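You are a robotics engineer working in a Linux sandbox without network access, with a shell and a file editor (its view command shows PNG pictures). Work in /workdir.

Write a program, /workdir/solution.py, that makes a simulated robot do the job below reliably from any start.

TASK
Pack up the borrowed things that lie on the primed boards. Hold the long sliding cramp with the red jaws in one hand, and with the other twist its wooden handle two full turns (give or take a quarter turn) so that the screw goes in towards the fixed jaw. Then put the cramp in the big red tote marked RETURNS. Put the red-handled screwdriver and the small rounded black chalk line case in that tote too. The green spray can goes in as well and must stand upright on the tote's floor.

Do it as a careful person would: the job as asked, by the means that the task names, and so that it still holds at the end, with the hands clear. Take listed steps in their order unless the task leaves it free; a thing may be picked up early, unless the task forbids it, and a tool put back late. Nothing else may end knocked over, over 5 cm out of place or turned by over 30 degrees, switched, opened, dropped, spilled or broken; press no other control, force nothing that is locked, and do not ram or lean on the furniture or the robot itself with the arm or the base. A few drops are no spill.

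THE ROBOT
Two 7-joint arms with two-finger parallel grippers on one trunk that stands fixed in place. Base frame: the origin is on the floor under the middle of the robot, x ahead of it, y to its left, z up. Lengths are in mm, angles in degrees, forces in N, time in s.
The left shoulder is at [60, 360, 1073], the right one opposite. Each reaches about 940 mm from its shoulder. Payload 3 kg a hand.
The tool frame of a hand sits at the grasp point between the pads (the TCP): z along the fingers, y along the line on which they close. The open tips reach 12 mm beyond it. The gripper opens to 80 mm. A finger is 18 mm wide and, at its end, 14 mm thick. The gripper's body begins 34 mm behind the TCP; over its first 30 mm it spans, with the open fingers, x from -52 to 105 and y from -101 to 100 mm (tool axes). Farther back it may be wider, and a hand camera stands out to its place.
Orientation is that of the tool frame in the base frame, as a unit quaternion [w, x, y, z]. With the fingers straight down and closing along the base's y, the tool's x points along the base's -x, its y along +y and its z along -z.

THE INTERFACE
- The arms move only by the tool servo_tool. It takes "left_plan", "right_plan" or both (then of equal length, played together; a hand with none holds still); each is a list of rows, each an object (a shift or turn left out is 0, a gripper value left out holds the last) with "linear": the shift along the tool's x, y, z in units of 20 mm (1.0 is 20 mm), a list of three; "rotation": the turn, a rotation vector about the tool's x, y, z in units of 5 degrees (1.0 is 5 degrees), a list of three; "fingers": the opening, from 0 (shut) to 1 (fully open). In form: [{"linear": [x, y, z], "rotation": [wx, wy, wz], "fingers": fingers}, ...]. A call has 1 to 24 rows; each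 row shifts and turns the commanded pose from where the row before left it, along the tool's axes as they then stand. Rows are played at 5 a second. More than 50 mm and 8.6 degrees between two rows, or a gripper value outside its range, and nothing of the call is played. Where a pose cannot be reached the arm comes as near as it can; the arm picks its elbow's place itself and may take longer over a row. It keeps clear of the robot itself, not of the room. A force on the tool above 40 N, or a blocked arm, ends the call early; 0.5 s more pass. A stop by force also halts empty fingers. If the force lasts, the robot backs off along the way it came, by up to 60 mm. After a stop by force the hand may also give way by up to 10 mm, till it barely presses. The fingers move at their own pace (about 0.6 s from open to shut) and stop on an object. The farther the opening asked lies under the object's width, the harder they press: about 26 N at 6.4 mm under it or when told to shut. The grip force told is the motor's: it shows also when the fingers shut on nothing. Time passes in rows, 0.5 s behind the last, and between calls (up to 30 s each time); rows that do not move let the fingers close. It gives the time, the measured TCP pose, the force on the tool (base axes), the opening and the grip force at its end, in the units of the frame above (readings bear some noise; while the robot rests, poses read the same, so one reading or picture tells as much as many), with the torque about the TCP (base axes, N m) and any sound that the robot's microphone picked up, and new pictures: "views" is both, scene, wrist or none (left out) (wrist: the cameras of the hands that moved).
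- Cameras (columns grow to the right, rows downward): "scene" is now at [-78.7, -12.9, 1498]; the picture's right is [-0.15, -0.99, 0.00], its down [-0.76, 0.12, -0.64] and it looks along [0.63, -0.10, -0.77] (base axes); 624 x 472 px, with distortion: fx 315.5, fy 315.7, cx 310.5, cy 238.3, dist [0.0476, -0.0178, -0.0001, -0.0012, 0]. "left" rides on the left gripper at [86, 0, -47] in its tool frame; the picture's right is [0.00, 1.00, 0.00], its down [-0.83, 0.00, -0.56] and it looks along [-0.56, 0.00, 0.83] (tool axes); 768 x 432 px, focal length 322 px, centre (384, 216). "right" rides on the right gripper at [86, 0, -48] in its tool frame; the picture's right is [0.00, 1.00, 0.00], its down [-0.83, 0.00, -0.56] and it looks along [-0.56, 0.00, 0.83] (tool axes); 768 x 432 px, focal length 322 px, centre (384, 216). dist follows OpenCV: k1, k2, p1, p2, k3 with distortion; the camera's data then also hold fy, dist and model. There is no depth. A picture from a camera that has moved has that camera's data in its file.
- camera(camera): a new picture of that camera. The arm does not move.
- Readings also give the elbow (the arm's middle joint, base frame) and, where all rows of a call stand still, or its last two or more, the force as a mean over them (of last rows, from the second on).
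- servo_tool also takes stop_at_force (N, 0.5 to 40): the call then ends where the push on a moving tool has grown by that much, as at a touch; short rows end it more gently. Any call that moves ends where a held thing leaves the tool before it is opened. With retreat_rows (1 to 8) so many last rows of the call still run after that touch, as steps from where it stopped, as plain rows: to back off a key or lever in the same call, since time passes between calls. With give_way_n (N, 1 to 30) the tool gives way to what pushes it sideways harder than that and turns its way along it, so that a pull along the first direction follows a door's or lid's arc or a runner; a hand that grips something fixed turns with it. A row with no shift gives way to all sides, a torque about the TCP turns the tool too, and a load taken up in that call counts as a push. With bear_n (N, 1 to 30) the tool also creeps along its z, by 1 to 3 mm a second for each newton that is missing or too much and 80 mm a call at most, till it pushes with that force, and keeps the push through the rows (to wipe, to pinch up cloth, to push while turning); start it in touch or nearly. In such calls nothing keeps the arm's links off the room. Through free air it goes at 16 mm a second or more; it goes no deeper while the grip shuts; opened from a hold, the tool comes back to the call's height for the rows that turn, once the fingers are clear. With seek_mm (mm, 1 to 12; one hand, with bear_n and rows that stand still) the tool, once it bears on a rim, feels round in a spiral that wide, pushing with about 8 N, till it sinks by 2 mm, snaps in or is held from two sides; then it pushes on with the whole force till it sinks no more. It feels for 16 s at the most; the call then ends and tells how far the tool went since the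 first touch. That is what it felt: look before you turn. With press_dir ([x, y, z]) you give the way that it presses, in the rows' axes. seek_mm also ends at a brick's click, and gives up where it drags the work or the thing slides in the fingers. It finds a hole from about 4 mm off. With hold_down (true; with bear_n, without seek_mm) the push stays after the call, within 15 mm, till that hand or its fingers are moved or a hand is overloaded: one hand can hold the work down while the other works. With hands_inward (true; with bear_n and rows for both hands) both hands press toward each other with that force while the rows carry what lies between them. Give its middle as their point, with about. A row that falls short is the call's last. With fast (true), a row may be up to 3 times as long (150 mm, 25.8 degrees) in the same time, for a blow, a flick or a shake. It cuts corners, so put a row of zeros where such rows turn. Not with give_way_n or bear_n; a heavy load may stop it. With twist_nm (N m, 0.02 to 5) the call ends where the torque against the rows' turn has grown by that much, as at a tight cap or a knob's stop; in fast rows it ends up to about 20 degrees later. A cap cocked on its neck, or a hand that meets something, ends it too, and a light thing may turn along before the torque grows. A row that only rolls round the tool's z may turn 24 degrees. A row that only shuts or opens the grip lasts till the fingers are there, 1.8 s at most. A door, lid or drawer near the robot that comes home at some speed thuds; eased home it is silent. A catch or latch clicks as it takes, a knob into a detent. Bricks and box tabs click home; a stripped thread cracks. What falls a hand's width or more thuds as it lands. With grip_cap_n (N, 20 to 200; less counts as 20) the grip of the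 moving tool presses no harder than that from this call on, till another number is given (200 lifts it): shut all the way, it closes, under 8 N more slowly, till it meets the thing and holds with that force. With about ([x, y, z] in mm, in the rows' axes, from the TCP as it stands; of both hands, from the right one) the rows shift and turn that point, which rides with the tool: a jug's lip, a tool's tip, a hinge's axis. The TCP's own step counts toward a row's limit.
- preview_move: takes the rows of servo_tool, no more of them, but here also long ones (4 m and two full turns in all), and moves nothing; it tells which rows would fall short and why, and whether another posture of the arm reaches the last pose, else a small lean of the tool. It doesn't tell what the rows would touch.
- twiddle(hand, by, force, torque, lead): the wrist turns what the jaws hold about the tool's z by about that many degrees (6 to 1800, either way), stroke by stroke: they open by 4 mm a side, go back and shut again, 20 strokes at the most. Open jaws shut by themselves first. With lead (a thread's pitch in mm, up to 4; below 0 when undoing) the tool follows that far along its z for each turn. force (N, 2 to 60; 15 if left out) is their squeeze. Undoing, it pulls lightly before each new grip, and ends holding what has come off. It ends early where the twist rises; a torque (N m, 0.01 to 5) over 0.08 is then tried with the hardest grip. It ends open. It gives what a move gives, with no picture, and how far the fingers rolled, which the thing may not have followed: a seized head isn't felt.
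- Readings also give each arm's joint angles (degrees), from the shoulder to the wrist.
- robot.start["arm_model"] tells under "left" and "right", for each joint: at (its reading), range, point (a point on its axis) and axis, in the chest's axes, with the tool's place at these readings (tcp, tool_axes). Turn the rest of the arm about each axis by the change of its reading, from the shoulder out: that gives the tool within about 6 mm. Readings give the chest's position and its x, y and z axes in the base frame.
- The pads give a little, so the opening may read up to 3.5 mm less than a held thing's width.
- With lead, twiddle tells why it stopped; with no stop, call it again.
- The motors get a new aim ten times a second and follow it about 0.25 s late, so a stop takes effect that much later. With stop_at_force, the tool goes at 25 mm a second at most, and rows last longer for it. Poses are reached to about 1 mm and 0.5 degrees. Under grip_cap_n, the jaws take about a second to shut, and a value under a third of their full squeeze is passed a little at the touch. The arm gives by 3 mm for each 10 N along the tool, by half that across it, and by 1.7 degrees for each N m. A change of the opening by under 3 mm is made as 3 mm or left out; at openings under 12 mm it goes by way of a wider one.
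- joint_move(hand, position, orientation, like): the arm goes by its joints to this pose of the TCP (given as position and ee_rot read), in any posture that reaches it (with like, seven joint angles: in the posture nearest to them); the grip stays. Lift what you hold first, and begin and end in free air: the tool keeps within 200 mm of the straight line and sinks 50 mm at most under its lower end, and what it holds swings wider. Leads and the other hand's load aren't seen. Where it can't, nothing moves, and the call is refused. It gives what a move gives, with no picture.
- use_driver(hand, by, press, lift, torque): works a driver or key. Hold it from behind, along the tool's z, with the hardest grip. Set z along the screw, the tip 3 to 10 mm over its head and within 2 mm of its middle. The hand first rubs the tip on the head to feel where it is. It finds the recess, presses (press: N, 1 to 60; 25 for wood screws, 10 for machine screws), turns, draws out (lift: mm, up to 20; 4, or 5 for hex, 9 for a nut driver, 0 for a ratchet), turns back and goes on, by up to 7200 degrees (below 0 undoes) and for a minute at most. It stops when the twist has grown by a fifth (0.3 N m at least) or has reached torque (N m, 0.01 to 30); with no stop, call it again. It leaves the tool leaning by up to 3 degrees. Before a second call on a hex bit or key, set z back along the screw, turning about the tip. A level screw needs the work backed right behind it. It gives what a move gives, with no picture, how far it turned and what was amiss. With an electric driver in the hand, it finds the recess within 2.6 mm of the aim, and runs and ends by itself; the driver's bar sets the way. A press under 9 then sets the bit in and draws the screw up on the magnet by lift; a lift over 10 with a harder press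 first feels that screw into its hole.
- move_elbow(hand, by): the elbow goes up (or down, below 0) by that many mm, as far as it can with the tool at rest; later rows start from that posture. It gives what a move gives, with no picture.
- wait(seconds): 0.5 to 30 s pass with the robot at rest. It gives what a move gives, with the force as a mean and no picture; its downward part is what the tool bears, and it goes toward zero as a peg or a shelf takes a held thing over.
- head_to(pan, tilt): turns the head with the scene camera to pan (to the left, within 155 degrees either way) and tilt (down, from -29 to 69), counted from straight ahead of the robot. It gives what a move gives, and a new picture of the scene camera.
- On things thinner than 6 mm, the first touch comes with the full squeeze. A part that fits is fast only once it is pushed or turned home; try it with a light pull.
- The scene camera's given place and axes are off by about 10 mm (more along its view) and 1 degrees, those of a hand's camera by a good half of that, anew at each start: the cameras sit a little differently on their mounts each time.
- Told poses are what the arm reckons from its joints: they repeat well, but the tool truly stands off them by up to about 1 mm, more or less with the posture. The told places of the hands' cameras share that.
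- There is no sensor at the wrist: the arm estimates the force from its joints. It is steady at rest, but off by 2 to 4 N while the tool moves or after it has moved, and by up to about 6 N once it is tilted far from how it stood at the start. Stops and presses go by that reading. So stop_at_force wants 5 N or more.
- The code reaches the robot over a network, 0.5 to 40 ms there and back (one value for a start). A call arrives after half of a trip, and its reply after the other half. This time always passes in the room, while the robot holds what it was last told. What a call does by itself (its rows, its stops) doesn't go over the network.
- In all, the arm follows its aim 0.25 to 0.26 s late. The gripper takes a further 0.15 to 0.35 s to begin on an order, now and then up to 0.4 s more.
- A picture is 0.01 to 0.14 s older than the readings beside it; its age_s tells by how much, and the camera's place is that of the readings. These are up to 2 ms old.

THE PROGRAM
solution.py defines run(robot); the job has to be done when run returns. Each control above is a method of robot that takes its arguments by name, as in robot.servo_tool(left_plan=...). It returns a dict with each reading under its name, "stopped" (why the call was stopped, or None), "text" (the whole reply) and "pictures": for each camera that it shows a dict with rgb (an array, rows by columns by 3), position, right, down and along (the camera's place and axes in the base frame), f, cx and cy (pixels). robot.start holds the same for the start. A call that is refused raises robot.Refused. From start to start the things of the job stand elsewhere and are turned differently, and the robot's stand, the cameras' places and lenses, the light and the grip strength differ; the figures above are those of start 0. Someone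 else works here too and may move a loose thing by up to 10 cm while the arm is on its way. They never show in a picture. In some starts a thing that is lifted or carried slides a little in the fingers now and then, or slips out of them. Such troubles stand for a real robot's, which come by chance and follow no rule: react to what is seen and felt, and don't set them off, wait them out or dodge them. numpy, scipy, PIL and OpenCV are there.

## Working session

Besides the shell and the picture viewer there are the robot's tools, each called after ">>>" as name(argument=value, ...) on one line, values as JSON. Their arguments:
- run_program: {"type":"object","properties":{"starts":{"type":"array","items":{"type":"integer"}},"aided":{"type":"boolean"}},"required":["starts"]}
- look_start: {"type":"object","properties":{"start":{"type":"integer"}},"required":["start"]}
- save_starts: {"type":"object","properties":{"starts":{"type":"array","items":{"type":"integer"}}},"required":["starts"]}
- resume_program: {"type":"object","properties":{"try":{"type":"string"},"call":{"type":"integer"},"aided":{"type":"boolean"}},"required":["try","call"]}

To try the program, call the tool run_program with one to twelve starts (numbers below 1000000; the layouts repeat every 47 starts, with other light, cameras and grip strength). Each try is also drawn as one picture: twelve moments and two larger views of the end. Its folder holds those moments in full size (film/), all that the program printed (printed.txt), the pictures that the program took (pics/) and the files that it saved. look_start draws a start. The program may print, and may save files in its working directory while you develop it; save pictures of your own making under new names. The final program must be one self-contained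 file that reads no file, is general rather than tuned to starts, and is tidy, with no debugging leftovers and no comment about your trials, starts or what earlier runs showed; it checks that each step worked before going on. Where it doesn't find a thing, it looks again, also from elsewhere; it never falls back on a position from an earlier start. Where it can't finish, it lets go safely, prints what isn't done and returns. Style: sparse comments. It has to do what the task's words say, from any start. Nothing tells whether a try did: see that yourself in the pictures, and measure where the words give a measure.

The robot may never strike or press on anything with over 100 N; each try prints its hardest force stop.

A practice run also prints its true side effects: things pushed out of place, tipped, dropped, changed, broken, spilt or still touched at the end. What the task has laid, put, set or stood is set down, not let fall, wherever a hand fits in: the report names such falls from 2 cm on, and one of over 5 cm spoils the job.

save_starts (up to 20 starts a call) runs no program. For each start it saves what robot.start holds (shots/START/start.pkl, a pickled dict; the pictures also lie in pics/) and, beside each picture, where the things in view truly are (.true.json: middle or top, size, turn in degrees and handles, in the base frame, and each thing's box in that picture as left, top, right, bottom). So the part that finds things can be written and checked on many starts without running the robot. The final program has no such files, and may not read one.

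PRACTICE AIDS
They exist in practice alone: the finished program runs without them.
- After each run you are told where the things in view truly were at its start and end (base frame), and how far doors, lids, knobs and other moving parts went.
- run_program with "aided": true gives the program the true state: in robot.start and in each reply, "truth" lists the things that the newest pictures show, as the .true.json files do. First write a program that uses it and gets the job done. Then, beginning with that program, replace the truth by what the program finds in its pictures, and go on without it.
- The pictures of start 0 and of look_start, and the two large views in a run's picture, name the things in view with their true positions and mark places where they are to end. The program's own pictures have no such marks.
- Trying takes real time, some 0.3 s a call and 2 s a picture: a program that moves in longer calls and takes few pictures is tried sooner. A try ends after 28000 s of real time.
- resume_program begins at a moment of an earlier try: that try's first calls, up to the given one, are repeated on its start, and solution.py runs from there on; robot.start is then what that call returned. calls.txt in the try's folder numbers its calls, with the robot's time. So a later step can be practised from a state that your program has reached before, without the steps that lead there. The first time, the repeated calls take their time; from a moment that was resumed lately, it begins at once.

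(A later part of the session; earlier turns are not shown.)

```bash
cd /workdir; wc -l src/*.py dev/*.py; cat mk.sh; cat src/a_geometry.py src/b_things.py
```

```text
    93 src/a_geometry.py
   166 src/b_things.py
   303 src/c_vision.py
   173 src/d_arm.py
   212 src/e_plan.py
   424 src/f_job.py
     1 dev/START.py
    49 dev/base0.py
     0 dev/brief.py
    15 dev/e1.py
    41 dev/e2.py
    22 dev/e3.py
     8 dev/e4.py
    35 dev/e5.py
    10 dev/h1.py
     9 dev/h2.py
    31 dev/kin.py
     3 dev/lay.py
     9 dev/lg.py
    13 dev/load.py
     2 dev/m1.py
    46 dev/mock.py
     8 dev/mont.py
    24 dev/rect.py
    73 dev/shape.py
    62 dev/stub.py
    13 dev/t1.py
    51 dev/t2.py
    24 dev/t3.py
    16 dev/t4.py
    13 dev/t5.py
    17 dev/t6.py
    11 dev/t7.py
    15 dev/t8.py
    13 dev/t9.py
    12 dev/v1.py
    18 dev/v10.py
    17 dev/v11.py
    10 dev/v2.py
    51 dev/v3.py
    11 dev/v4.py
    16 dev/v5.py
    17 dev/v6.py
    12 dev/v7.py
    20 dev/v8.py
    22 dev/v9.py
    53 dev/vis.py
    59 dev/wrap.py
    19 dev/x1.py
    26 dev/x2.py
    19 dev/x3.py
    51 dev/x4.py
    27 dev/x5.py
  2465 total
#!/bin/sh
cd /workdir; cat src/[a-f]_*.py "$@" > solution.py; python -m py_compile solution.py && wc -l solution.py
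"""Screw the cramp's handle in by two turns, then pack the borrowed things in the RETURNS tote.

Poses are 4x4 matrices in the base frame (mm, degrees); most helpers also take stacks of them.
"""
from collections import namedtuple

import cv2
import numpy as np
from numpy.linalg import inv, norm
from scipy.spatial.transform import Rotation

X, Y, Z = np.eye(3)
DOWN = np.diag([-1.0, 1.0, -1.0, 1.0])
BOARD = 812.0
HANDS = ('right', 'left')
OTHER = {'left': 'right', 'right': 'left'}
rng = np.random.default_rng(0)


class Setback(Exception):
    """A step did not work out and has to be tried afresh."""


# ---------------------------------------------------------------- geometry

def frame(axes, origin):
    pose = np.eye(4)
    pose[:3, :3], pose[:3, 3] = np.transpose(axes), origin
    return pose


def shift(x=0.0, y=0.0, z=0.0):
    offset = np.stack(np.broadcast_arrays(x, y, z), -1)
    pose = np.tile(np.eye(4), offset.shape[:-1] + (1, 1))
    pose[..., :3, 3] = offset
    return pose


def spin(vector):
    vector = np.asarray(vector, float)
    pose = np.tile(np.eye(4), vector.shape[:-1] + (1, 1))
    turned = Rotation.from_rotvec(vector.reshape(-1, 3), degrees=True).as_matrix()
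    pose[..., :3, :3] = turned.reshape(vector.shape + (3,))
    return pose


def turn(axis, degrees):
    return spin(np.asarray(degrees, float)[..., None] * axis)


def rotation_of(pose):
    """Rotation vector in degrees."""
    r = pose[..., :3, :3]
    skew = (r - r.swapaxes(-1, -2))[..., [2, 0, 1], [1, 2, 0]] / 2
    sine = norm(skew, axis=-1, keepdims=True) + 1e-12
    cosine = (np.trace(r, axis1=-2, axis2=-1)[..., None] - 1) / 2
    return skew / sine * np.degrees(np.arctan2(sine, cosine))


def heading(pose):
    return np.degrees(np.arctan2(pose[1, 0], pose[0, 0]))


def carried(pose, points):
    return points @ pose[..., :3, :3].swapaxes(-1, -2) + pose[..., None, :3, 3]


def carried_balls(pose, balls):
    centres = carried(pose, balls[:, :3])
    radii = np.broadcast_to(balls[:, 3:], centres.shape[:-1] + (1,))
    return np.concatenate([centres, radii], -1)


def grid(*axes):
    return [values.ravel() for values in np.meshgrid(*axes, indexing='ij')]


def box_gap(balls, boxes):
    """Least distance from a set of balls (x, y, z, radius) to boxes (pose, half sizes)."""
    least = np.full(balls.shape[:-1], 999.0)
    centres = balls[..., :3].reshape(-1, 3).T
    for pose, half in boxes:
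        over = np.abs(pose[:3, :3].T @ (centres - pose[:3, 3:])) - np.reshape(half, (3, 1))
        distance = np.sqrt((over.clip(0) ** 2).sum(0)) + over.max(0).clip(max=0)
        least = np.minimum(least, distance.reshape(least.shape))
    return (least - balls[..., 3]).min(-1)


def ball_gap(a, b):
    square = ((a[..., :, None, :3] ** 2).sum(-1) + (b[..., None, :, :3] ** 2).sum(-1)
              - 2 * a[..., :3] @ b[..., :3].swapaxes(-1, -2))
    return (np.sqrt(square.clip(0)) - a[..., :, None, 3] - b[..., None, :, 3]).min((-1, -2))


# ---------------------------------------------------------------- the things

class Part:
    """A convex piece of one colour; core and ring hold a few points inside and around it."""

    def __init__(self, colour, points):
        self.colour, self.points = colour, points
        low, high = points.min(0), points.max(0)
        half = (high - low) / 2
        inset = np.minimum(half, np.where(half < 0.7 * half.max(), 20, 12))
        self.core = (low + high) / 2 + np.unique(np.stack(grid(*[(-1, 0, 1)] * 3), 1) * (half - inset), axis=0)
        around = np.delete(np.stack(grid((-1, 0, 1), (-1, 0, 1), [0]), 1), 4, 0)
        self.ring = (low + high) / 2 + around * (half + 12 + half[2] / 2) if half.min() < 50 else np.empty((0, 3))


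def block(colour, xs, ys, zs):
    sides = [np.linspace(low, high, 2 + int((high - low) / 90)) for low, high in (xs, ys, zs)]
    return Part(colour, np.stack(grid(*sides), 1))


def lathe(colour, profile, axis=0, centre=(0, 0, 0)):
    angle = np.radians(np.arange(0, 360, 15))
    rings = [np.c_[np.full(len(angle), at), r * np.cos(angle), r * np.sin(angle)] for at, r in profile]
    return Part(colour, np.roll(np.vstack(rings), axis, 1) + centre)


def pebble(colour, half, radius):
    up, around = np.radians(grid(np.arange(11.25, 90, 22.5), np.arange(11.25, 90, 22.5)))
    corner = np.subtract(half, radius) + radius * np.c_[
        np.cos(up) * np.cos(around), np.cos(up) * np.sin(around), np.sin(up)]
    signs = np.stack(grid((-1, 1), (-1, 1), (-1, 1)), 1)
    return Part(colour, (signs[:, None] * corner).reshape(-1, 3))


class Thing:
    """A rigid thing made of convex parts, its origin in its middle."""
    stances = [np.eye(4)]
    yaws = np.arange(0, 360, 10)
    spread = (7, 7, 2, 1, 1, 7)  # of a first guess: shifts, then turns
    seating = (5, 5, 0.5, 0.3, 0.3, 4)  # of a pose that lies flat on the boards

    def __init__(self, name, parts):
        self.name, self.parts = name, parts
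        self.marked = [part for part in parts if part.colour]
        self.coloured = [part for part in self.marked if part.colour != 'steel']
        self.points = np.vstack([part.points for part in parts])
        self.height = -self.points[:, 2].min()
        self.pose = None
        self.shapes, balls = [], []
        for part in parts:
            low, high = part.points.min(0), part.points.max(0)
            middle, half = (low + high) / 2, (high - low) / 2
            self.shapes.append((shift(*middle), half))
            radius = np.sort(half)[1]
            reach = np.eye(3)[half.argmax()] * (half.max() - radius)
            count = 1 + int(np.ceil(2 * norm(reach) / max(radius, 18)))
            balls += [[*(middle + k * reach), radius] for k in np.linspace(-1, 1, count)]
        self.balls = np.array(balls)

    def boxes(self):
        return [(self.pose @ place, half) for place, half in self.shapes]

    def bottom(self):
        return carried(self.pose, self.points)[:, 2].min()

    def seated(self):
        """The pose, laid flat on the boards."""
        return shift(*self.pose[:2, 3], BOARD + self.height) @ turn(Z, heading(self.pose))

    def distance(self, pose):
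        """How far its farthest point is from where it is at that pose."""
        here, there = carried(self.pose, self.balls[:, :3]), carried(pose, self.balls[:, :3])
        return norm(here[:, None] - there, axis=2).min(1).max()


class Cramp(Thing):
    """x runs from the fixed jaw to the handle, y from the screw to the bar."""
    yaws = np.arange(0, 360, 3)
    spread = (7, 7, 2, 1, 2, 3)
    seating = (5, 5, 1.5, 1, 2, 2)
    HOLD = (-36, 30, -4)
    ENDS = ((-174, (160, 0, -10.5)), (188, (-210, 0, -11)))  # where to lift, and what then stays down
    HANDLE = (148, -28, 0)

    def __init__(self):
        axis = (0, -28, 0)
        super().__init__('cramp', [
            block('red', (-210, -189.5), (-42, 42), (-10.3, 10.3)),
            block('red', (49.5, 71.5), (-42, 42), (-10.3, 10.3)),
            lathe('wood', [(91, 7), (140, 10.4), (163, 10.2), (170.5, 5.3)], centre=axis),
            block('steel', (-190, 204), (21, 39), (-4, 4)),
            block(None, (204, 210.5), (18, 42), (-6, 6)),
            lathe(None, [(20, 8.5), (31, 8.5), (90, 5)], centre=axis)])

    def sites(self):
        """Where fingers may close: point, direction of closing, width, tilts, cost."""
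        return [(self.HOLD, Y, 18, (0, 10, 20, 28), 0)]

    def tipped(self, pivot, height):
        """The pose, tipped about the pivot until the point of balance is that high."""
        rise = max(height - carried(self.pose, np.array([self.HOLD]))[0, 2], 0)
        angle = np.degrees(rise / (pivot[0] - self.HOLD[0]))
        return self.pose @ shift(*pivot) @ turn(Y, angle) @ inv(shift(*pivot))


class Screwdriver(Thing):
    """x runs from the handle to the tip."""

    def __init__(self):
        super().__init__('screwdriver', [
            lathe('scarlet', [(-117, 6.6), (-107, 12.7), (-70, 12.6), (-18, 8.2)]),
            lathe('steel', [(-18, 2.5), (117, 2.5)])])

    def sites(self):
        return [((at, 0, 0), Y, 25, (0, 15, 30, 45), cost) for at, cost in ((-55, 0), (-75, 0.2))]


class ChalkLine(Thing):
    yaws = np.arange(0, 180, 20)
    spread = (7, 7, 2, 1, 1, 15)

    def __init__(self):
        super().__init__('chalk line', [pebble('black', (34.5, 19.3, 22.5), 14.6)])

    def sites(self):
        tilts = (0, 15, 30, 40, 50, 58)
        askew = [((0, 0, 0), turn(Z, by)[:3, 1], 40, tilts, abs(by) / 20) for by in (0, -15, 15)]
        return askew + [((0, 0, 0), X, 70, tilts, 1.2)]


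class Can(Thing):
    yaws = [0]

    def __init__(self):
        super().__init__('spray can', [
            lathe('green', [(8.5, 27.8), (89.7, 26.5)], axis=2),
            lathe(None, [(-90, 28), (8.5, 28)], axis=2)])

    def sites(self):
        return [((0, 0, 90 - depth), turn(Z, by)[:3, 1], 56, tilts, 0) for by in range(0, 180, 15)
                for depth, tilts in ((24, (0,)), (20, (20,)), (15, (35,)), (13, (50, 65, 80)))]


class Tote(Thing):
    yaws = np.arange(0, 180, 15)
    spread = (14, 14, 1, 0.1, 0.1, 4)
    seating = (5, 5, 0.5, 0.1, 0.1, 1.5)
    INNER = np.array([176.0, 156.0])
    FLOOR, RIM = -96.0, 100.0

    def __init__(self):
        foot, rim = pebble(None, (179, 158.5, 9), 9).points, pebble(None, (182, 162, 9), 9).points
        corners = np.vstack([foot * (1, 1, 0) - 100 * Z, rim * (1, 1, 0) + 99 * Z])
        walls = block(None, (-176, 176), (-156, 156), (-99, 99)).points
        super().__init__('tote', [Part('brick', np.vstack([np.unique(corners, axis=0), walls]))])
        self.shapes = ([(shift(x=side * 178), (2, 160, 100)) for side in (-1, 1)]
                       + [(shift(y=side * 158), (180, 2, 100)) for side in (-1, 1)])

    def holds(self, thing):
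        points = carried(inv(self.pose) @ thing.pose, thing.points)
        return (np.abs(points[:, :2]) < self.INNER + 12).all() and points[:, 2].max() < self.RIM


PADS = [Part('black', np.array([[x, side * y, z] for x in (-6.5, 7.7) for y, z in (
    (39.3, -6.5), (48 + x / 10, -6.5), (39.3, 10.5), (50, 10.5))])) for side in (-1, 1)]
```

```bash
cd /workdir; cat src/c_vision.py
```

```text
# ---------------------------------------------------------------- seeing

Edges = namedtuple('Edges', 'slopes misses found noise reach share')
Fit = namedtuple('Fit', 'poses covariance seen match')  # how many whole outlines showed, and what share matched
DRIFT = (2, 2, 0.4, 0.2, 0.2, 1.5)


def sample(image, pixels):
    pixels = pixels.astype(np.float32)
    return cv2.remap(image, pixels[..., 0], pixels[..., 1], cv2.INTER_LINEAR, borderMode=cv2.BORDER_REPLICATE)


def hidden(eye, points, boxes, balls):
    """Which of the points lie behind a box or a ball."""
    rays, centres = points - eye, balls[:, :3] - eye
    along = rays @ centres.T
    square = (rays ** 2).sum(1)[:, None]
    nearest = (along / square).clip(0, 1)
    covered = ((centres ** 2).sum(1) - 2 * nearest * along + nearest ** 2 * square < balls[:, 3] ** 2).any(1)
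    for pose, half in boxes:
        origin, directions = (eye - pose[:3, 3]) @ pose[:3, :3], rays @ pose[:3, :3] + 1e-9
        low, high = (-origin - half) / directions, (half - origin) / directions
        covered |= np.minimum(low, high).max(1).clip(0) < np.maximum(low, high).min(1).clip(max=1)
    return covered


class Camera:
    """pose is how far the camera sits from where it is told to be; white is the boards' colour in it."""

    def __init__(self, name):
        self.name, self.pose, self.white = name, np.eye(4), None


class View:
    """A picture as maps that are about 1 on a part of each colour and 0 on the boards."""

    def __init__(self, camera, picture, robot_balls, fingers=None):
        self.camera, self.robot_balls, self.fingers = camera, robot_balls, fingers
        self.told = frame([picture['right'], picture['down'], picture['along']], picture['position'])
        self.focal, self.centre = picture['f'], np.array([picture['cx'], picture['cy']])
        rgb = np.asarray(picture['rgb'], np.float32)
        if picture.get('dist') is not None:
            lens, ideal = (np.array([[self.focal, 0, picture['cx']], [0, fy, picture['cy']], [0, 0, 1]])
                           for fy in (picture['fy'], self.focal))
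            rgb = cv2.undistort(rgb, lens, np.array(picture['dist']), None, ideal)
        self.rgb = cv2.GaussianBlur(rgb, (0, 0), 0.6) + 6
        self.size = np.array(rgb.shape[1::-1])
        if camera.white is None:
            x, y = grid(np.arange(400, 1000, 15), np.arange(-300, 700, 15))
            pixels, inside = self.project(np.c_[x, y, np.full(len(x), BOARD)])
            colours = sample(self.rgb, pixels[None, inside])[0]
            camera.white = np.median(colours[colours[:, 1] > 0.75 * np.percentile(colours[:, 1], 85)], 0)
        r, g, b = np.log(self.rgb / camera.white).transpose(2, 0, 1)
        yellow = g - b
        red = r - g - 0.65 * yellow  # the same in daylight and lamplight
        plain = (2 - np.abs(red) / 0.2).clip(0, 1)
        self.shades = {'brick': red / 0.4, 'red': red / 0.6, 'scarlet': red / 0.95, 'green': -red / 0.65,
                       'wood': plain * yellow / 0.42, 'black': plain * -g / 1.3}

    def eye(self):
        return self.told @ self.camera.pose

    def project(self, points, eye=None):
        """Pixels, and which of them are in the picture."""
        local = carried(inv(self.eye() if eye is None else eye), points)
        pixels = self.focal * local[..., :2] / local[..., 2:].clip(1) + self.centre
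        return pixels, (local[..., 2] > 25) & ((pixels > 3) & (pixels < self.size - 4)).all(-1)

    def contrast(self, part, poses, boxes):
        """For each pose, how much more of its colour is on the part than around it."""
        points, count = carried(poses, np.vstack([part.core, part.ring])), len(part.core)
        pixels, shown = self.project(points)
        shade = sample(self.shades[part.colour], pixels).clip(0, 1.2 if len(part.ring) else 0.8)
        around = (shade * shown)[:, count:].sum(1) / shown[:, count:].sum(1).clip(1)
        contrast = ((shade - around[:, None] - 0.2) * shown)[:, :count].mean(1)
        return contrast * ~hidden(self.eye()[:3, 3], points[:, count // 2], boxes, self.robot_balls)

    def blobs(self, part, height):
        """Places at that height where a patch of the part's colour and about its size is seen."""
        eye, places = self.eye(), []
        area = np.sort(np.ptp(part.points, axis=0))[1:].prod()
        for level in (0.45, 0.8):
            mask = cv2.morphologyEx((self.shades[part.colour] > level).view(np.uint8), cv2.MORPH_OPEN, np.ones((2, 2)))
            _, _, stats, middles = cv2.connectedComponentsWithStats(mask, connectivity=4)
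            rays = np.c_[(middles[1:] - self.centre) / self.focal, np.ones(len(middles) - 1)] @ eye[:3, :3].T
            depth = (height - eye[2, 3]) / rays[:, 2].clip(max=-1e-3)
            share = stats[1:, cv2.CC_STAT_AREA] * (depth / self.focal) ** 2 / area
            places.append((eye[:3, 3] + depth[:, None] * rays)[(depth > 0) & (share > 0.15) & (share < 3.5)])
        return np.vstack(places)

    def outline(self, part, pose, eye):
        """Points round the part's silhouette, with their outward directions in the picture."""
        corners = part.points[carried(inv(eye) @ pose, part.points)[:, 2] > 25]
        if len(corners) < 4:
            return np.empty((0, 3)), np.empty((0, 2))
        pixels = self.project(carried(pose, corners), eye)[0]
        hull = cv2.convexHull(pixels.astype(np.float32), returnPoints=False).ravel()
        after = np.roll(hull, -1)
        sides = pixels[after] - pixels[hull]
        lengths = norm(sides, axis=1) + 1e-6
        ends = np.cumsum(lengths)
        count = int(np.clip(ends[-1] / 3, 12, 90))
        at = (np.arange(count) + 0.5) * ends[-1] / count
        i = np.searchsorted(ends, at)
        back = ((ends[i] - at) / lengths[i])[:, None]
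        return back * corners[hull[i]] + (1 - back) * corners[after[i]], sides[i, ::-1] * (1, -1) / lengths[i, None]

    def steps(self, colour, pixels, normals, reach):
        """How far out from each pixel the colour ends, and whether it does."""
        offsets = np.arange(-int(2 * reach) - 4, int(2 * reach) + 5) / 2
        lines = pixels[:, None] + offsets[:, None] * normals[:, None]
        rgb = sample(self.rgb, lines)
        change = norm(rgb[:, 2:] - rgb[:, :-2], axis=2)
        if colour == 'steel':
            gate = 4 * change[:, 3:-3] / rgb[:, 4:-4].sum(2) ** 0.5 / 20
        else:
            shade = sample(self.shades[colour], lines)
            beyond = shade if colour == 'black' else np.maximum.accumulate(shade[:, ::-1], 1)[:, ::-1]
            gate = (shade[:, :-8] - beyond[:, 8:]).clip(0, 0.8) * (4 * shade[:, :-8] - 1).clip(0, 1)
        top = (gate * np.sqrt(change[:, 3:-3]) * np.exp(-(offsets[4:-4] / reach) ** 2 / 2)).argmax(1)
        rows, around = np.arange(len(top)), top[:, None] + np.arange(1, 6)
        weights = change[rows[:, None], around] ** 3 + 1e-6
        return (offsets[around + 1] * weights).sum(1) / weights.sum(1), gate[rows, top] > 0.25

    def edges(self, part, pose, eye, boxes, covariance, narrowing):
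        """Matches the silhouette to the picture; slopes are by shifts and turns of the part and of the camera."""
        points, normals = self.outline(part, pose, eye)
        whole = len(points)
        pixels, keep = self.project(carried(pose, points), eye)
        if boxes is not None and keep.any():
            keep &= ~hidden(eye[:3, 3], carried(pose, points), boxes, self.robot_balls)
        if keep.sum() < 4:
            return None
        points, normals, pixels = points[keep], normals[keep], pixels[keep]
        relative = inv(eye) @ pose
        local = carried(relative, points)
        scale = self.focal / local[:, 2:]
        slope = scale * np.c_[normals, -(normals * local[:, :2]).sum(1) / local[:, 2]]
        own = slope @ relative[:3, :3]
        slopes = np.hstack([own, np.radians(np.cross(points, own)), -slope, -np.radians(np.cross(local, slope))])
        doubt = np.sqrt(((slopes @ covariance) * slopes).sum(1).mean())
        reach = np.clip(2.5 * doubt * narrowing, max(2.0, 1.5 * np.median(scale)), 50)
        if part.colour == 'steel' and narrowing > 0.2:
            return None
        misses, found = self.steps(part.colour, pixels, normals, reach)
        noise = np.hypot(0.4, 0.4 * scale[:, 0]) * max(1, len(points) / 10) ** 0.5
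        return Edges(slopes, misses, found, noise * (3 if part.colour == 'steel' else 1), reach, len(points) / whole)


class Eyes:
    """Keeps the poses of the things and the cameras' mounts, with a Kalman filter over them all."""

    def __init__(self, rig, things):
        self.rig, self.things = rig, things
        self.cameras = {name: Camera(name) for name in ('scene', *HANDS)}
        self.slots = {body: np.arange(6) + 6 * i for i, body in enumerate([*self.cameras.values(), *things])}
        spread = np.ones(6 * len(self.slots))
        spread[:18] = 7, 7, 13, 0.8, 0.8, 0.8, *(4, 4, 7.5, 0.45, 0.45, 0.45) * 2
        self.covariance = np.diag(spread ** 2)

    def view(self, name, fresh=True):
        rig = self.rig
        if fresh:
            rig.call('camera', camera=name)
        balls = []
        for hand in HANDS:
            fingers = finger_balls(rig.width(hand))
            balls.append(carried_balls(rig.tool(hand), fingers * (1, 1, 1, 1.25)) if hand == name
                         else rig.arms[hand].balls(rig.joints(hand), np.vstack([PALM, fingers])))
        fingers = rig.tool(name) if name in HANDS and rig.width(name) > 79 else None
        return View(self.cameras[name], rig.state['pictures'][name], np.vstack(balls), fingers)

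    def boxes(self, but):
        return [box for thing in self.things if thing is not but and thing.pose is not None for box in thing.boxes()]

    def doubting(self, thing, spread, afresh=True):
        """The covariance with this spread for the thing, instead of or on top of what it had."""
        covariance, slot = self.covariance.copy(), self.slots[thing]
        if afresh:
            covariance[slot] = covariance[:, slot] = 0
        covariance[slot, slot] += np.square(spread)
        return covariance

    def fit(self, views, guesses, covariance, pads=()):
        """Moves the guessed poses and the cameras until the silhouettes match; nothing is kept yet."""
        starts = {body: guesses.get(body, body.pose) for body in self.slots}
        boxes = {thing: self.boxes(thing) for thing in guesses}
        prior, state = inv(covariance), np.zeros(len(covariance))

        def pose_of(body):
            change = state[self.slots[body]]
            return starts[body] @ shift(*change[:3]) @ spin(change[3:])

        for narrowing in (1, 0.6, 0.35, 0.2, 0.1, 0):
            matches, poses = [], {thing: pose_of(thing) for thing in guesses}
            seen, found = dict.fromkeys(guesses, 0.0), dict.fromkeys(guesses, 0.0)
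            for view in views:
                eye, mount = view.told @ pose_of(view.camera), self.slots[view.camera]
                for thing in guesses:
                    slots = np.r_[self.slots[thing], mount]
                    for part in thing.marked:
                        edges = view.edges(part, poses[thing], eye, boxes[thing], covariance[np.ix_(slots, slots)], narrowing)
                        if edges:
                            matches.append((slots, edges))
                            share = edges.share / len(thing.marked)
                            seen[thing] += share
                            found[thing] += share * (edges.found & (np.abs(edges.misses) < 0.8 * edges.reach)).mean()
                for part in pads if view.fingers is not None else ():
                    spread = np.pad(covariance[np.ix_(mount, mount)], (6, 0))
                    edges = view.edges(part, view.fingers, eye, None, spread, narrowing)
                    if edges:
                        matches.append((mount, edges._replace(slopes=edges.slopes[:, 6:])))
            step = np.zeros_like(state)
            for strictness in (1, 2, 3):
                information, pull = prior.copy(), -prior @ state
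                for slots, edges in matches:
                    left = edges.misses - edges.slopes @ step[slots]
                    weights = edges.found / edges.noise ** 2 / (1 + (strictness * left / edges.reach) ** 2) ** 2
                    information[np.ix_(slots, slots)] += edges.slopes.T * weights @ edges.slopes
                    pull[slots] += edges.slopes.T * weights @ edges.misses
                step = np.linalg.solve(information, pull)
            state += step
        poses = {body: pose_of(body) for body in starts if starts[body] is not None}
        return Fit(poses, inv(information), seen, {thing: found[thing] / max(seen[thing], 0.1) for thing in seen})

    def keep(self, fit):
        self.covariance = fit.covariance
        for body, pose in fit.poses.items():
            body.pose = pose

    def guesses(self, thing, views):
        """The likeliest poses of the thing at rest, going by patches of its colours."""
        boxes, poses = self.boxes(thing), []
        for stance in thing.stances:
            height = -carried(stance, thing.points)[:, 2].min()
            for part in thing.coloured:
                middle = carried(stance, part.core).mean(0)
                places = np.vstack([view.blobs(part, BOARD + height + middle[2]) for view in views])
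                places = places[(places[:, 0] > 120) & (places[:, 0] < 1200) & (np.abs(places[:, 1]) < 900)]
                places = places[np.unique(places // 8, axis=0, return_index=True)[1]]
                turns = turn(Z, thing.yaws) @ shift(*-middle) @ stance
                poses += list((shift(*places.T)[:, None] @ turns).reshape(-1, 4, 4))
        wide = max(6, 0.1 * np.ptp(thing.points[:, 1]))
        for size in (0, 1.5, 0.7, 0.3):
            if not poses:
                break
            tries = np.array(poses)
            if size:
                x, y, yaw = rng.normal(size=(3, 60, 1)) * np.reshape((wide, wide, thing.spread[5]), (3, 1, 1)) * size
                tries = np.concatenate([tries, *(shift(x, y) @ tries @ spin(yaw[..., None] * tries[:, 2, :3]))])
            merit = np.zeros(len(tries))
            for view in views:
                for part in thing.coloured:
                    merit += view.contrast(part, tries, boxes)
            merit[box_gap(carried_balls(tries, thing.balls), boxes) < -0.7 * thing.balls[:, 3].min()] = 0
            poses, least = [], max(0.1, 0.4 * merit.max())
            while len(poses) < (4 if size == 0.3 else 8) and merit.max() > least:
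                pose = tries[merit.argmax()]
                poses.append(pose)
                merit[(norm(tries[:, :3, 3] - pose[:3, 3], axis=1) < 25) & (tries[:, :3, 0] @ pose[:3, 0] > 0.9)] = 0
        return poses

    def search(self, thing, views, near=None):
        """Looks for the thing everywhere, or near a pose; gives the best fit, if it is convincing."""
        covariance = self.doubting(thing, thing.spread)
        fits = [self.fit(views, {thing: pose}, covariance) for pose in self.guesses(thing, views)
                if near is None or norm(pose[:3, 3] - near[:3, 3]) < 140]
        return max((fit for fit in fits if fit.match[thing] > 0.62 and fit.seen[thing] > 0.12 * len(views)),
                   key=lambda fit: fit.seen[thing] * (fit.match[thing] - 0.5), default=None)

    def locate(self, things, views):
        """Searches for each of the things, then fits them and the cameras all together."""
        before = self.covariance
        for thing in things:
            thing.pose = None
        self.keep(self.fit(views, {}, before, PADS))
        for thing in things:
            fit = self.search(thing, views)
            if fit:
                self.keep(fit)
        self.covariance = before
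        guesses = {thing: thing.seated() for thing in things if thing.pose is not None}
        for thing in guesses:
            self.covariance = self.doubting(thing, thing.seating)
        self.keep(self.fit(views, guesses, self.covariance, PADS))

    def follow(self, thing, views, spread=DRIFT):
        """Corrects the pose by about that much at most; tells whether the thing was seen there."""
        fit = self.fit(views, {thing: thing.pose}, self.doubting(thing, spread, afresh=False))
        if fit.match[thing] < 0.45:
            return False
        self.keep(fit)
        return True

    def has_moved(self, thing, views):
        here = self.fit(views, {thing: thing.pose}, self.doubting(thing, DRIFT, afresh=False))
        if here.seen[thing] < 0.3:
            return False
        if here.match[thing] > 0.7:
            return thing.distance(here.poses[thing]) > 12
        there = self.search(thing, views, thing.pose)
        return bool(there) and there.match[thing] > here.match[thing] + 0.15 and thing.distance(there.poses[thing]) > 12
```

```bash
cd /workdir; cat src/d_arm.py
```

```text
# ---------------------------------------------------------------- the arms

PALM = np.array([[0, y, -55, 21] for y in range(-81, 82, 18)]
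                + [[0, y, -84, 27] for y in (-76, -38, 0, 38, 76)]
                + [[90, 0, -60, 23], [60, 0, -78, 12], [-34, 0, -58, 21], [0, -65, -130, 27]]
                + [[0, 0, z, 48] for z in range(-135, -256, -30)], float)
# Back along the forearm from the wrist, aside, radius.
FOREARM = np.array([[0, 0, 58], [0, 40, 58], [0, 82, 56], [45, 95, 42], [80, 90, 38], [115, 82, 39],
                    [150, 68, 44], [185, 45, 54], [225, 5, 64], [290, 0, 66]], float)


def finger_balls(opening):
    return np.array([[0, side * (opening / 2 + out), z, radius] for side in (-1, 1)
                     for out, z, radius in ((6, 3, 9), (8, -10, 10), (13, -24, 13))], float)


class Arm:
    """Kinematics of one arm, for stacks of joint angles."""

    def __init__(self, start, hand):
        model = start['arm_model'][hand]
        chest = frame(start['chest axes'], start['chest position'])
        self.zero = np.array(model['at'])
        self.low, self.high = np.array(model['range'], float).T
        self.low[[3, 5]] = 24, 20  # neither past full stretch nor folded onto the forearm
        self.points = carried(chest, np.array(model['point']))
        self.axes = np.array(model['axis']) @ chest[:3, :3].T
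        self.axes /= norm(self.axes, axis=1, keepdims=True)
        self.skews = np.array([np.cross(np.eye(3), axis) for axis in self.axes])
        self.tool = chest @ frame(model['tool_axes'], model['tcp'])
        self.tool[:3, :3] = Rotation.from_matrix(self.tool[:3, :3]).as_matrix()
        self.shoulder = self.points[0]
        self.side = self.axes[0, 2]
        self.parked = np.array([-25.0, -35, 0, 115, 0, 80, -25])

    def fk(self, q):
        """Tool poses, and a point on each joint's axis with that axis."""
        angle = np.radians(np.reshape(q, (-1, 7)) - self.zero)[..., None, None]
        turns = np.eye(3) + np.sin(angle) * self.skews + (1 - np.cos(angle)) * (self.skews @ self.skews)
        pose = np.tile(np.eye(4), (len(angle), 1, 1))
        points, axes = np.empty((2, len(angle), 7, 3))
        for i in range(7):
            points[:, i] = pose[:, :3, :3] @ self.points[i] + pose[:, :3, 3]
            axes[:, i] = pose[:, :3, :3] @ self.axes[i]
            pose[:, :3, :3] = pose[:, :3, :3] @ turns[:, i]
            pose[:, :3, 3] = points[:, i] - pose[:, :3, :3] @ self.points[i]
        return pose @ self.tool, points, axes

    def ik(self, goal, q, steps, relax=False):
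        """Least joint motion from q to the goals, as the servo makes it; relax also shuns the limits."""
        for step in range(steps + 1):
            tool, points, axes = self.fk(q)
            miss = goal[:, :3, 3] - tool[:, :3, 3]
            askew = rotation_of(goal[:, :3, :3] @ tool[:, :3, :3].swapaxes(1, 2))
            if step == steps:
                return q, norm(miss, axis=1) + 3 * norm(askew, axis=1)
            error = np.hstack([miss / 300, np.radians(askew)])
            columns = np.concatenate([np.cross(axes, tool[:, None, :3, 3] - points) / 300, axes], 2)
            rows = columns.swapaxes(1, 2)
            ease = np.zeros_like(q)
            if relax and step < steps - 6:
                ease = -0.3 * ((2 * q - self.high - self.low) / (self.high - self.low)) ** 7
                ease[:, 3] = 0
                error -= (rows @ ease[..., None])[..., 0]
            pull = np.linalg.solve(rows @ columns + 5e-4 * np.eye(6), error[..., None])
            change = ease + (columns @ pull)[..., 0]
            change /= np.maximum(1, np.abs(change).max(1, keepdims=True) / 0.4)
            q = np.clip(q + np.degrees(change), self.low, self.high)

    def seeds(self, goal):
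        """Five postures for each goal, with the elbow in different places."""
        offset = goal[:, :3, 3] - self.shoulder
        bearing = self.side * np.degrees(np.arctan2(offset[:, 1], offset[:, 0]))
        stretch = norm(offset, axis=1)[:, None]
        swivel = np.array([0, -35, 35, -70, 70])
        q = np.zeros((len(goal), 5, 7))
        q[..., 0], q[..., 2] = bearing[:, None] - 0.7 * swivel, swivel
        q[..., 1] = np.interp(stretch, (400, 900), (10, 60))
        q[..., 3] = np.interp(stretch, (400, 900), (135, 60))
        q[..., 4], q[..., 5] = -0.5 * swivel, 110
        q = q.reshape(-1, 7)
        tool, _, axes = self.fk(q)
        left = inv(tool) @ np.repeat(goal, 5, 0)
        roll = np.degrees(np.arctan2(left[:, 1, 0] - left[:, 0, 1], left[:, 0, 0] + left[:, 1, 1]))
        roll *= np.sign((axes[:, 6] * tool[:, :3, 2]).sum(1))
        middle = (self.low[6] + self.high[6]) / 2
        q[:, 6] = (roll - middle + 180) % 360 - 180 + middle
        return np.clip(q, self.low, self.high)

    def in_reach(self, goal):
        shoulder = carried(inv(goal), self.shoulder[None])[..., 0, :]
        return np.hypot(shoulder[..., 2] + 207, np.hypot(shoulder[..., 0], shoulder[..., 1]) - 88) < 719

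    def balls(self, q, at_tool):
        """Balls that cover the arm, followed by the given ones that ride on the tool."""
        tool, points, axes = self.fk(q)
        elbow, wrist = points[:, 3:4], points[:, 4:5]
        back = axes[:, 4:5] * np.sign((axes[:, 4:5] * (elbow - wrist)).sum(2, keepdims=True))
        centres = np.concatenate([
            wrist + FOREARM[:, :1] * back + FOREARM[:, 1:2] * axes[:, 5:6],
            (wrist + carried(tool, -207 * Z[None])) / 2,
            elbow + [[-45], [45]] * axes[:, 3:4],
            self.shoulder + 0.75 * (points[:, 2:3] - self.shoulder)], 1)
        radii = np.broadcast_to(np.r_[FOREARM[:, 2], 56, 66, 66, 70][:, None], centres.shape[:2] + (1,))
        links = np.concatenate([centres, radii], 2)
        balls = np.concatenate([links, carried_balls(tool, at_tool)], 1)
        return balls.reshape(np.shape(q)[:-1] + balls.shape[1:])


class Rig:
    """The robot's controls, in terms of poses."""

    def __init__(self, robot):
        self.robot, self.state = robot, dict(robot.start)
        self.arms = {hand: Arm(robot.start, hand) for hand in HANDS}

    def call(self, control, **arguments):
        try:
            self.state.update(getattr(self.robot, control)(**arguments))
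        except self.robot.Refused as refusal:
            raise Setback(f'{control} was refused: {refusal}') from None
        return self.state['stopped']

    def tool(self, hand):
        axes = Rotation.from_quat(np.roll(self.state[f'{hand}_ee_rot'], -1)).as_matrix().T
        return frame(axes, self.state[f'{hand}_position'])

    def joints(self, hand):
        return np.array(self.state[f'{hand}_joint angles'])

    def width(self, hand):
        return self.state[f'{hand}_width']

    def force(self, hand):
        return np.array(self.state[f'{hand}_contact_force'])

    def play(self, hand, rows, **options):
        for first in range(0, len(rows), 24):
            stopped = self.call('servo_tool', **{f'{hand}_plan': rows[first:first + 24]}, **options)
            if stopped:
                return stopped
        return None

    def grip(self, hand, opening):
        if not opening or abs(opening - self.width(hand)) > 2:
            self.play(hand, [{'fingers': min(opening / 80, 1.0)}])

    def line(self, hand, *goals, step=30.0, angle=7.6, opening=None, **options):
        """Straight through the goals; returns why it stopped short, if it did."""
        rows, pose = [], self.tool(hand)
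        for goal in goals:
            move = inv(pose) @ goal
            vector, offset = rotation_of(move), move[:3, 3]
            count = int(max(norm(offset) / step, norm(vector) / angle)) + 1
            for k in range(count):
                linear = offset @ spin(vector * k / count)[:3, :3] / count
                rows.append({'linear': (linear / 20).tolist(), 'rotation': (vector / count / 5).tolist()})
            pose = goal
        if opening is not None:
            rows[0]['fingers'] = opening / 80
        return self.play(hand, rows, **options)

    def swing(self, hand, q):
        """By the joints to this posture or, if that is refused, by the servo along the same way."""
        tools = self.arms[hand].fk(np.linspace(self.joints(hand), q, 9)[1:])[0]
        orientation = np.roll(Rotation.from_matrix(tools[-1, :3, :3]).as_quat(), 1)
        try:
            return self.call('joint_move', hand=hand, position=tools[-1, :3, 3].tolist(),
                             orientation=orientation.tolist(), like=q.tolist())
        except Setback:
            return self.line(hand, *tools)
```

```bash
cd /workdir; cat src/e_plan.py
```

```text
# ---------------------------------------------------------------- planning

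Grip = namedtuple('Grip', 'thing pose width')  # pose: the tool in the thing's frame
Plan = namedtuple('Plan', 'merit grip path q')
TRUNK = (shift(-120, 0, 1100), (90, 110, 600))
NOTHING = np.empty((0, 4))
STROKE = 90


def best(plans):
    return max(filter(None, plans), key=lambda plan: plan.merit, default=None)


def opening_for(width):
    return min(width + 32, 80)


def load_of(grip):
    return carried_balls(inv(grip.pose), grip.thing.balls) if grip else NOTHING


class Space:
    """One arm among what it has to keep clear of."""

    def __init__(self, arm, boxes, balls):
        self.arm, self.boxes, self.balls = arm, boxes + [TRUNK], balls

    def beside(self, arm, q):
        """The same, with the other arm in these postures as well."""
        return Space(self.arm, self.boxes[:-1], np.vstack([self.balls, *arm.balls(q, PALM)]))

    def gap(self, balls):
        return np.minimum(box_gap(balls, self.boxes), ball_gap(balls, self.balls))

    def clearance(self, q, tip, low=False):
        """tip holds the balls of fingers and load; with low, these may touch the boards."""
        balls = self.arm.balls(q, np.vstack([PALM, tip]))
        raised = balls[..., :-len(tip), :] if low else balls
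        own = ball_gap(balls[..., 11:14, :], balls[..., 14:, :])
        return np.minimum(np.minimum(self.gap(balls), own), (raised[..., 2] - raised[..., 3]).min(-1) - BOARD)

    def trace(self, paths, anchor, tip):
        """For each tool path, the best joint path and its merit, which is -inf where there is none."""
        arm, length = self.arm, paths.shape[1]
        goals = np.repeat(paths, 5, 0)
        q, miss = np.zeros((len(goals), length, 7)), np.zeros((len(goals), length))
        q[:, anchor], miss[:, anchor] = arm.ik(goals[:, anchor], arm.seeds(paths[:, anchor]), 26, True)
        for i in [*range(anchor + 1, length), *range(anchor - 1, -1, -1)]:
            q[:, i], miss[:, i] = arm.ik(goals[:, i], q[:, i - np.sign(i - anchor)], 5)
        slack = np.minimum(q - arm.low, arm.high - q).min((1, 2))
        sound = (miss.max(1) < 1.5) & (slack > 4) & (np.abs(np.diff(q, axis=1)).max((1, 2), initial=0) < 45)
        room = np.full(len(q), -1.0)
        if sound.any():
            room[sound] = self.clearance(q[sound], tip, low=True).min(1)
        strain = np.abs(q[:, anchor, [2, 4]]).sum(1) / 400
        merit = np.where(room > 0, np.sqrt(room.clip(0, 20) / 20) + np.sqrt(slack.clip(0, 25) / 25) - strain, -np.inf)
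        chosen = 5 * np.arange(len(paths)) + merit.reshape(-1, 5).argmax(1)
        return q[chosen], merit[chosen]

    def choose(self, paths, anchor, tip, bonus=0.0, grip=None):
        """The best of the paths as a plan, or None."""
        keep = self.arm.in_reach(paths).all(1)
        if not keep.any():
            return None
        q, merit = self.trace(paths[keep], anchor, tip)
        merit += np.broadcast_to(bonus, keep.shape)[keep]
        i = merit.argmax()
        return Plan(merit[i], grip, paths[keep][i], q[i]) if np.isfinite(merit[i]) else None

    def route(self, start, goal, tip, laden):
        """Postures that lead from start to goal through free air."""
        ends = np.array([start, goal])
        near = self.clearance(ends, tip)
        share = np.linspace(0, 1, 25)
        wanted = np.minimum(40, np.minimum(near[0] - 1 + 150 * share, near[1] - 1 + 150 * share[::-1]))
        weights = np.array([np.interp(share, np.linspace(0, 1, 4), corner) for corner in np.eye(4)]).T
        straight = np.linspace(start, goal, 4)
        spread = np.array([1, 1.2, 1, 1, 0.7, 0.7, 0.5]) * np.array([0, 1, 1, 0])[:, None]
        tries = straight[None]
        for size in (30, 25, 15, 10, 0):
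            q = weights @ tries
            short = (wanted - self.clearance(q, tip)).clip(0).max(1)
            cost = norm(np.diff(tries, axis=1), axis=2).sum(1) + 10 * short
            if laden:
                up = self.arm.fk(q)[0][:, 2, :3].reshape(len(q), -1, 3)
                sway = norm(up - np.linspace(up[0, 0], up[0, -1], len(share)), axis=2).max(1)
                cost += 500 * (sway - 0.3).clip(0)
            i = cost.argmin()
            if short[i] < 3 and len(tries) == 1:
                return ends[1:]
            if not size:
                break
            noise = rng.normal(size=(70, 4, 7)) * 0.6 + rng.normal(size=(70, 1, 7))
            noise *= spread * size * rng.uniform(0.2, 1, (70, 1, 1))
            noise[0] = 0
            tries = tries[i] + noise
            tries[:, 1:3] = tries[:, 1:3].clip(self.arm.low + 6, self.arm.high - 6)
        if self.clearance(q[i], tip).min() < min(8, near.min() - 3):
            raise Setback('there is no free way for the arm')
        return tries[i, 1:]


def grips_on(thing, pose, sites):
    """All ways to take the thing at that pose, each with its cost."""
    grips, bottom = [], thing.bottom()
    for point, closing, width, tilts, cost in sites:
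        point = carried(pose, np.array([point], float))[0]
        closing = pose[:3, :3] @ closing
        yaw = np.degrees(np.arctan2(-closing[0], closing[1]))
        for tilt, flip in zip(*grid(sorted({*tilts, *np.negative(tilts)}), (0, 180))):
            tool = shift(*point) @ turn(Z, yaw + flip) @ turn(Y, tilt) @ DOWN
            sine, cosine = abs(tool[2, 0]), abs(tool[2, 2])
            too_low = max(bottom - 0.5 + 12 * cosine + 9 * sine - point[2], 0)
            grip = Grip(thing, inv(pose) @ tool @ shift(z=-too_low / max(cosine, 0.5)), width)
            if ball_gap(carried_balls(grip.pose, PALM), thing.balls) > 3:
                grips.append((grip, cost + (tilt / 80) ** 2))
    return grips


def pick_paths(tool):
    """In along the fingers, then straight up; the grasp is the fourth pose."""
    tool = tool[..., None, :, :]
    return np.concatenate([tool @ shift(z=[-90, -55, -25, 0]), shift(z=[35, 75, 120]) @ tool], -3)


def pick_plans(space, thing, pose=None, sites=None):
    pose = thing.pose if pose is None else pose
    options = [(grip, cost) for grip, cost in grips_on(thing, pose, sites or thing.sites())
               if space.arm.in_reach(pose @ grip.pose)]
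    plans = []
    for width in {grip.width for grip, _ in options}:
        alike = [option for option in options if option[0].width == width]
        paths = pick_paths(pose @ np.array([grip.pose for grip, _ in alike]))
        q, merit = space.trace(paths, 3, finger_balls(opening_for(width)))
        plans += [Plan(merit[i] - cost, grip, paths[i], q[i])
                  for i, (grip, cost) in enumerate(alike) if np.isfinite(merit[i])]
    return sorted(plans, key=lambda plan: -plan.merit)


def put_plan(space, picks, rests, rise, cost):
    """The best pick together with a way straight down to a resting pose, as a pair of plans.

    rests are poses to start the search from; cost rates any pose near them.
    """
    thing = picks[0].grip.thing
    grips = np.array([pick.grip.pose for pick in picks])
    merits = np.array([pick.merit for pick in picks])
    fingers = finger_balls(max(pick.grip.width for pick in picks) + 14)
    used = rng.integers(len(picks), size=len(rests))
    found = []
    for size in (14, 7, 3, 0):
        tool = rests @ grips[used]
        keep = space.arm.in_reach(tool @ shift(z=3))
        rests, used, tool = rests[keep], used[keep], tool[keep]
        if not keep.any():
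            break
        hand = carried_balls(tool, np.vstack([PALM, fingers]))
        load = carried_balls(rests, thing.balls)
        load = np.concatenate([load + [0, 0, lift, 0] for lift in (0, 25, 50, 75)], 1)
        hand_room, load_room = box_gap(hand, space.boxes), box_gap(load, space.boxes)
        value = merits[used] - cost(rests) + np.minimum(hand_room, 25) / 25 + np.minimum(load_room, 30) / 30
        value += np.minimum(hand_room, load_room - 2).clip(max=6) / 4
        top = np.argsort(-value)[:30]
        found += [(value[i], used[i], tool[i]) for i in top[:20] if min(hand_room[i], load_room[i] - 2) > 0]
        again = np.repeat(top, 25)
        x, y, yaw = rng.normal(size=(3, len(again))) * size
        rests, used = shift(x, y) @ rests[again] @ turn(Z, 0.7 * yaw), used[again]
    if not found:
        return None
    value, used, tool = map(np.array, zip(*found))
    paths = shift(z=rise * np.array([1, 0.75, 0.5, 0.3, 0.12, 0])) @ tool[:, None]
    q, merit = space.trace(paths, 5, fingers)
    i = (merit + value).argmax()
    if np.isfinite(merit[i]):
        return picks[used[i]], Plan(merit[i] + value[i], picks[used[i]].grip, paths[i], q[i])
    return None


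def cramp_rests(tote, cramp):
    """The cramp is too long to lie flat: its fixed jaw goes into a corner, then its end is lowered."""
    paths = []
    for half in (0, 180):
        poses = []
        for pitch, gap, height in ((30, 22, 235), (30, 22, 120), (30, 22, 14), (30, 2, 6), (24, 2, 1),
                                   (18, 2, 0), (13, 2, 0), (7, 2, 0)):
            tilted = turn(Z, 35.8) @ turn(Y, -pitch)
            corner = carried(tilted, cramp.points).min(0)
            poses.append(shift(*(np.r_[gap - tote.INNER, tote.FLOOR + height] - corner)) @ tilted)
        paths.append(tote.pose @ turn(Z, half) @ poses)
    return np.array(paths)


def twist_paths(cramp_pose, middle):
    """In to the handle, one stroke, and out again."""
    angles = np.add.outer(middle, STROKE * np.array([0.5, 0.5, 0.5, 0.25, 0, -0.25, -0.5, -0.5, -0.5]))
    away = shift(z=[-90, -45, 0, 0, 0, 0, 0, -45, -90])
    return cramp_pose[..., None, :, :] @ shift(*Cramp.HANDLE) @ turn(X, angles + 180) @ away


def twist_plan(holder, twister, grip):
    """Where one hand is to hold the cramp so that the other can work its handle."""
    x, y, z, yaw, roll, middle = rng.uniform((340, -60, 1010, 60, 15, 65), (480, 160, 1130, 130, 65, 115), (160, 6)).T
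    poses = shift(x, y, z) @ turn(Z, yaw) @ turn(X, -roll)
    held, held_merit = holder.trace((poses @ grip.pose)[:, None], 0, np.vstack([finger_balls(18), load_of(grip)]))
    top = np.argsort(-held_merit)[:60]
    q, merit = twister.trace(twist_paths(poses[top], middle[top]), 4, finger_balls(80))
    apart = ball_gap(twister.arm.balls(q, PALM), holder.arm.balls(held[top], PALM)).min(1)
    merit += held_merit[top] + np.where(apart > 15, np.minimum(apart, 60) / 50, -np.inf) - (z[top] - 1010) / 400
    i = merit.argmax()
    return Plan(merit[i], grip, poses[top[i]] @ grip.pose, held[top[i]]) if np.isfinite(merit[i]) else None
```

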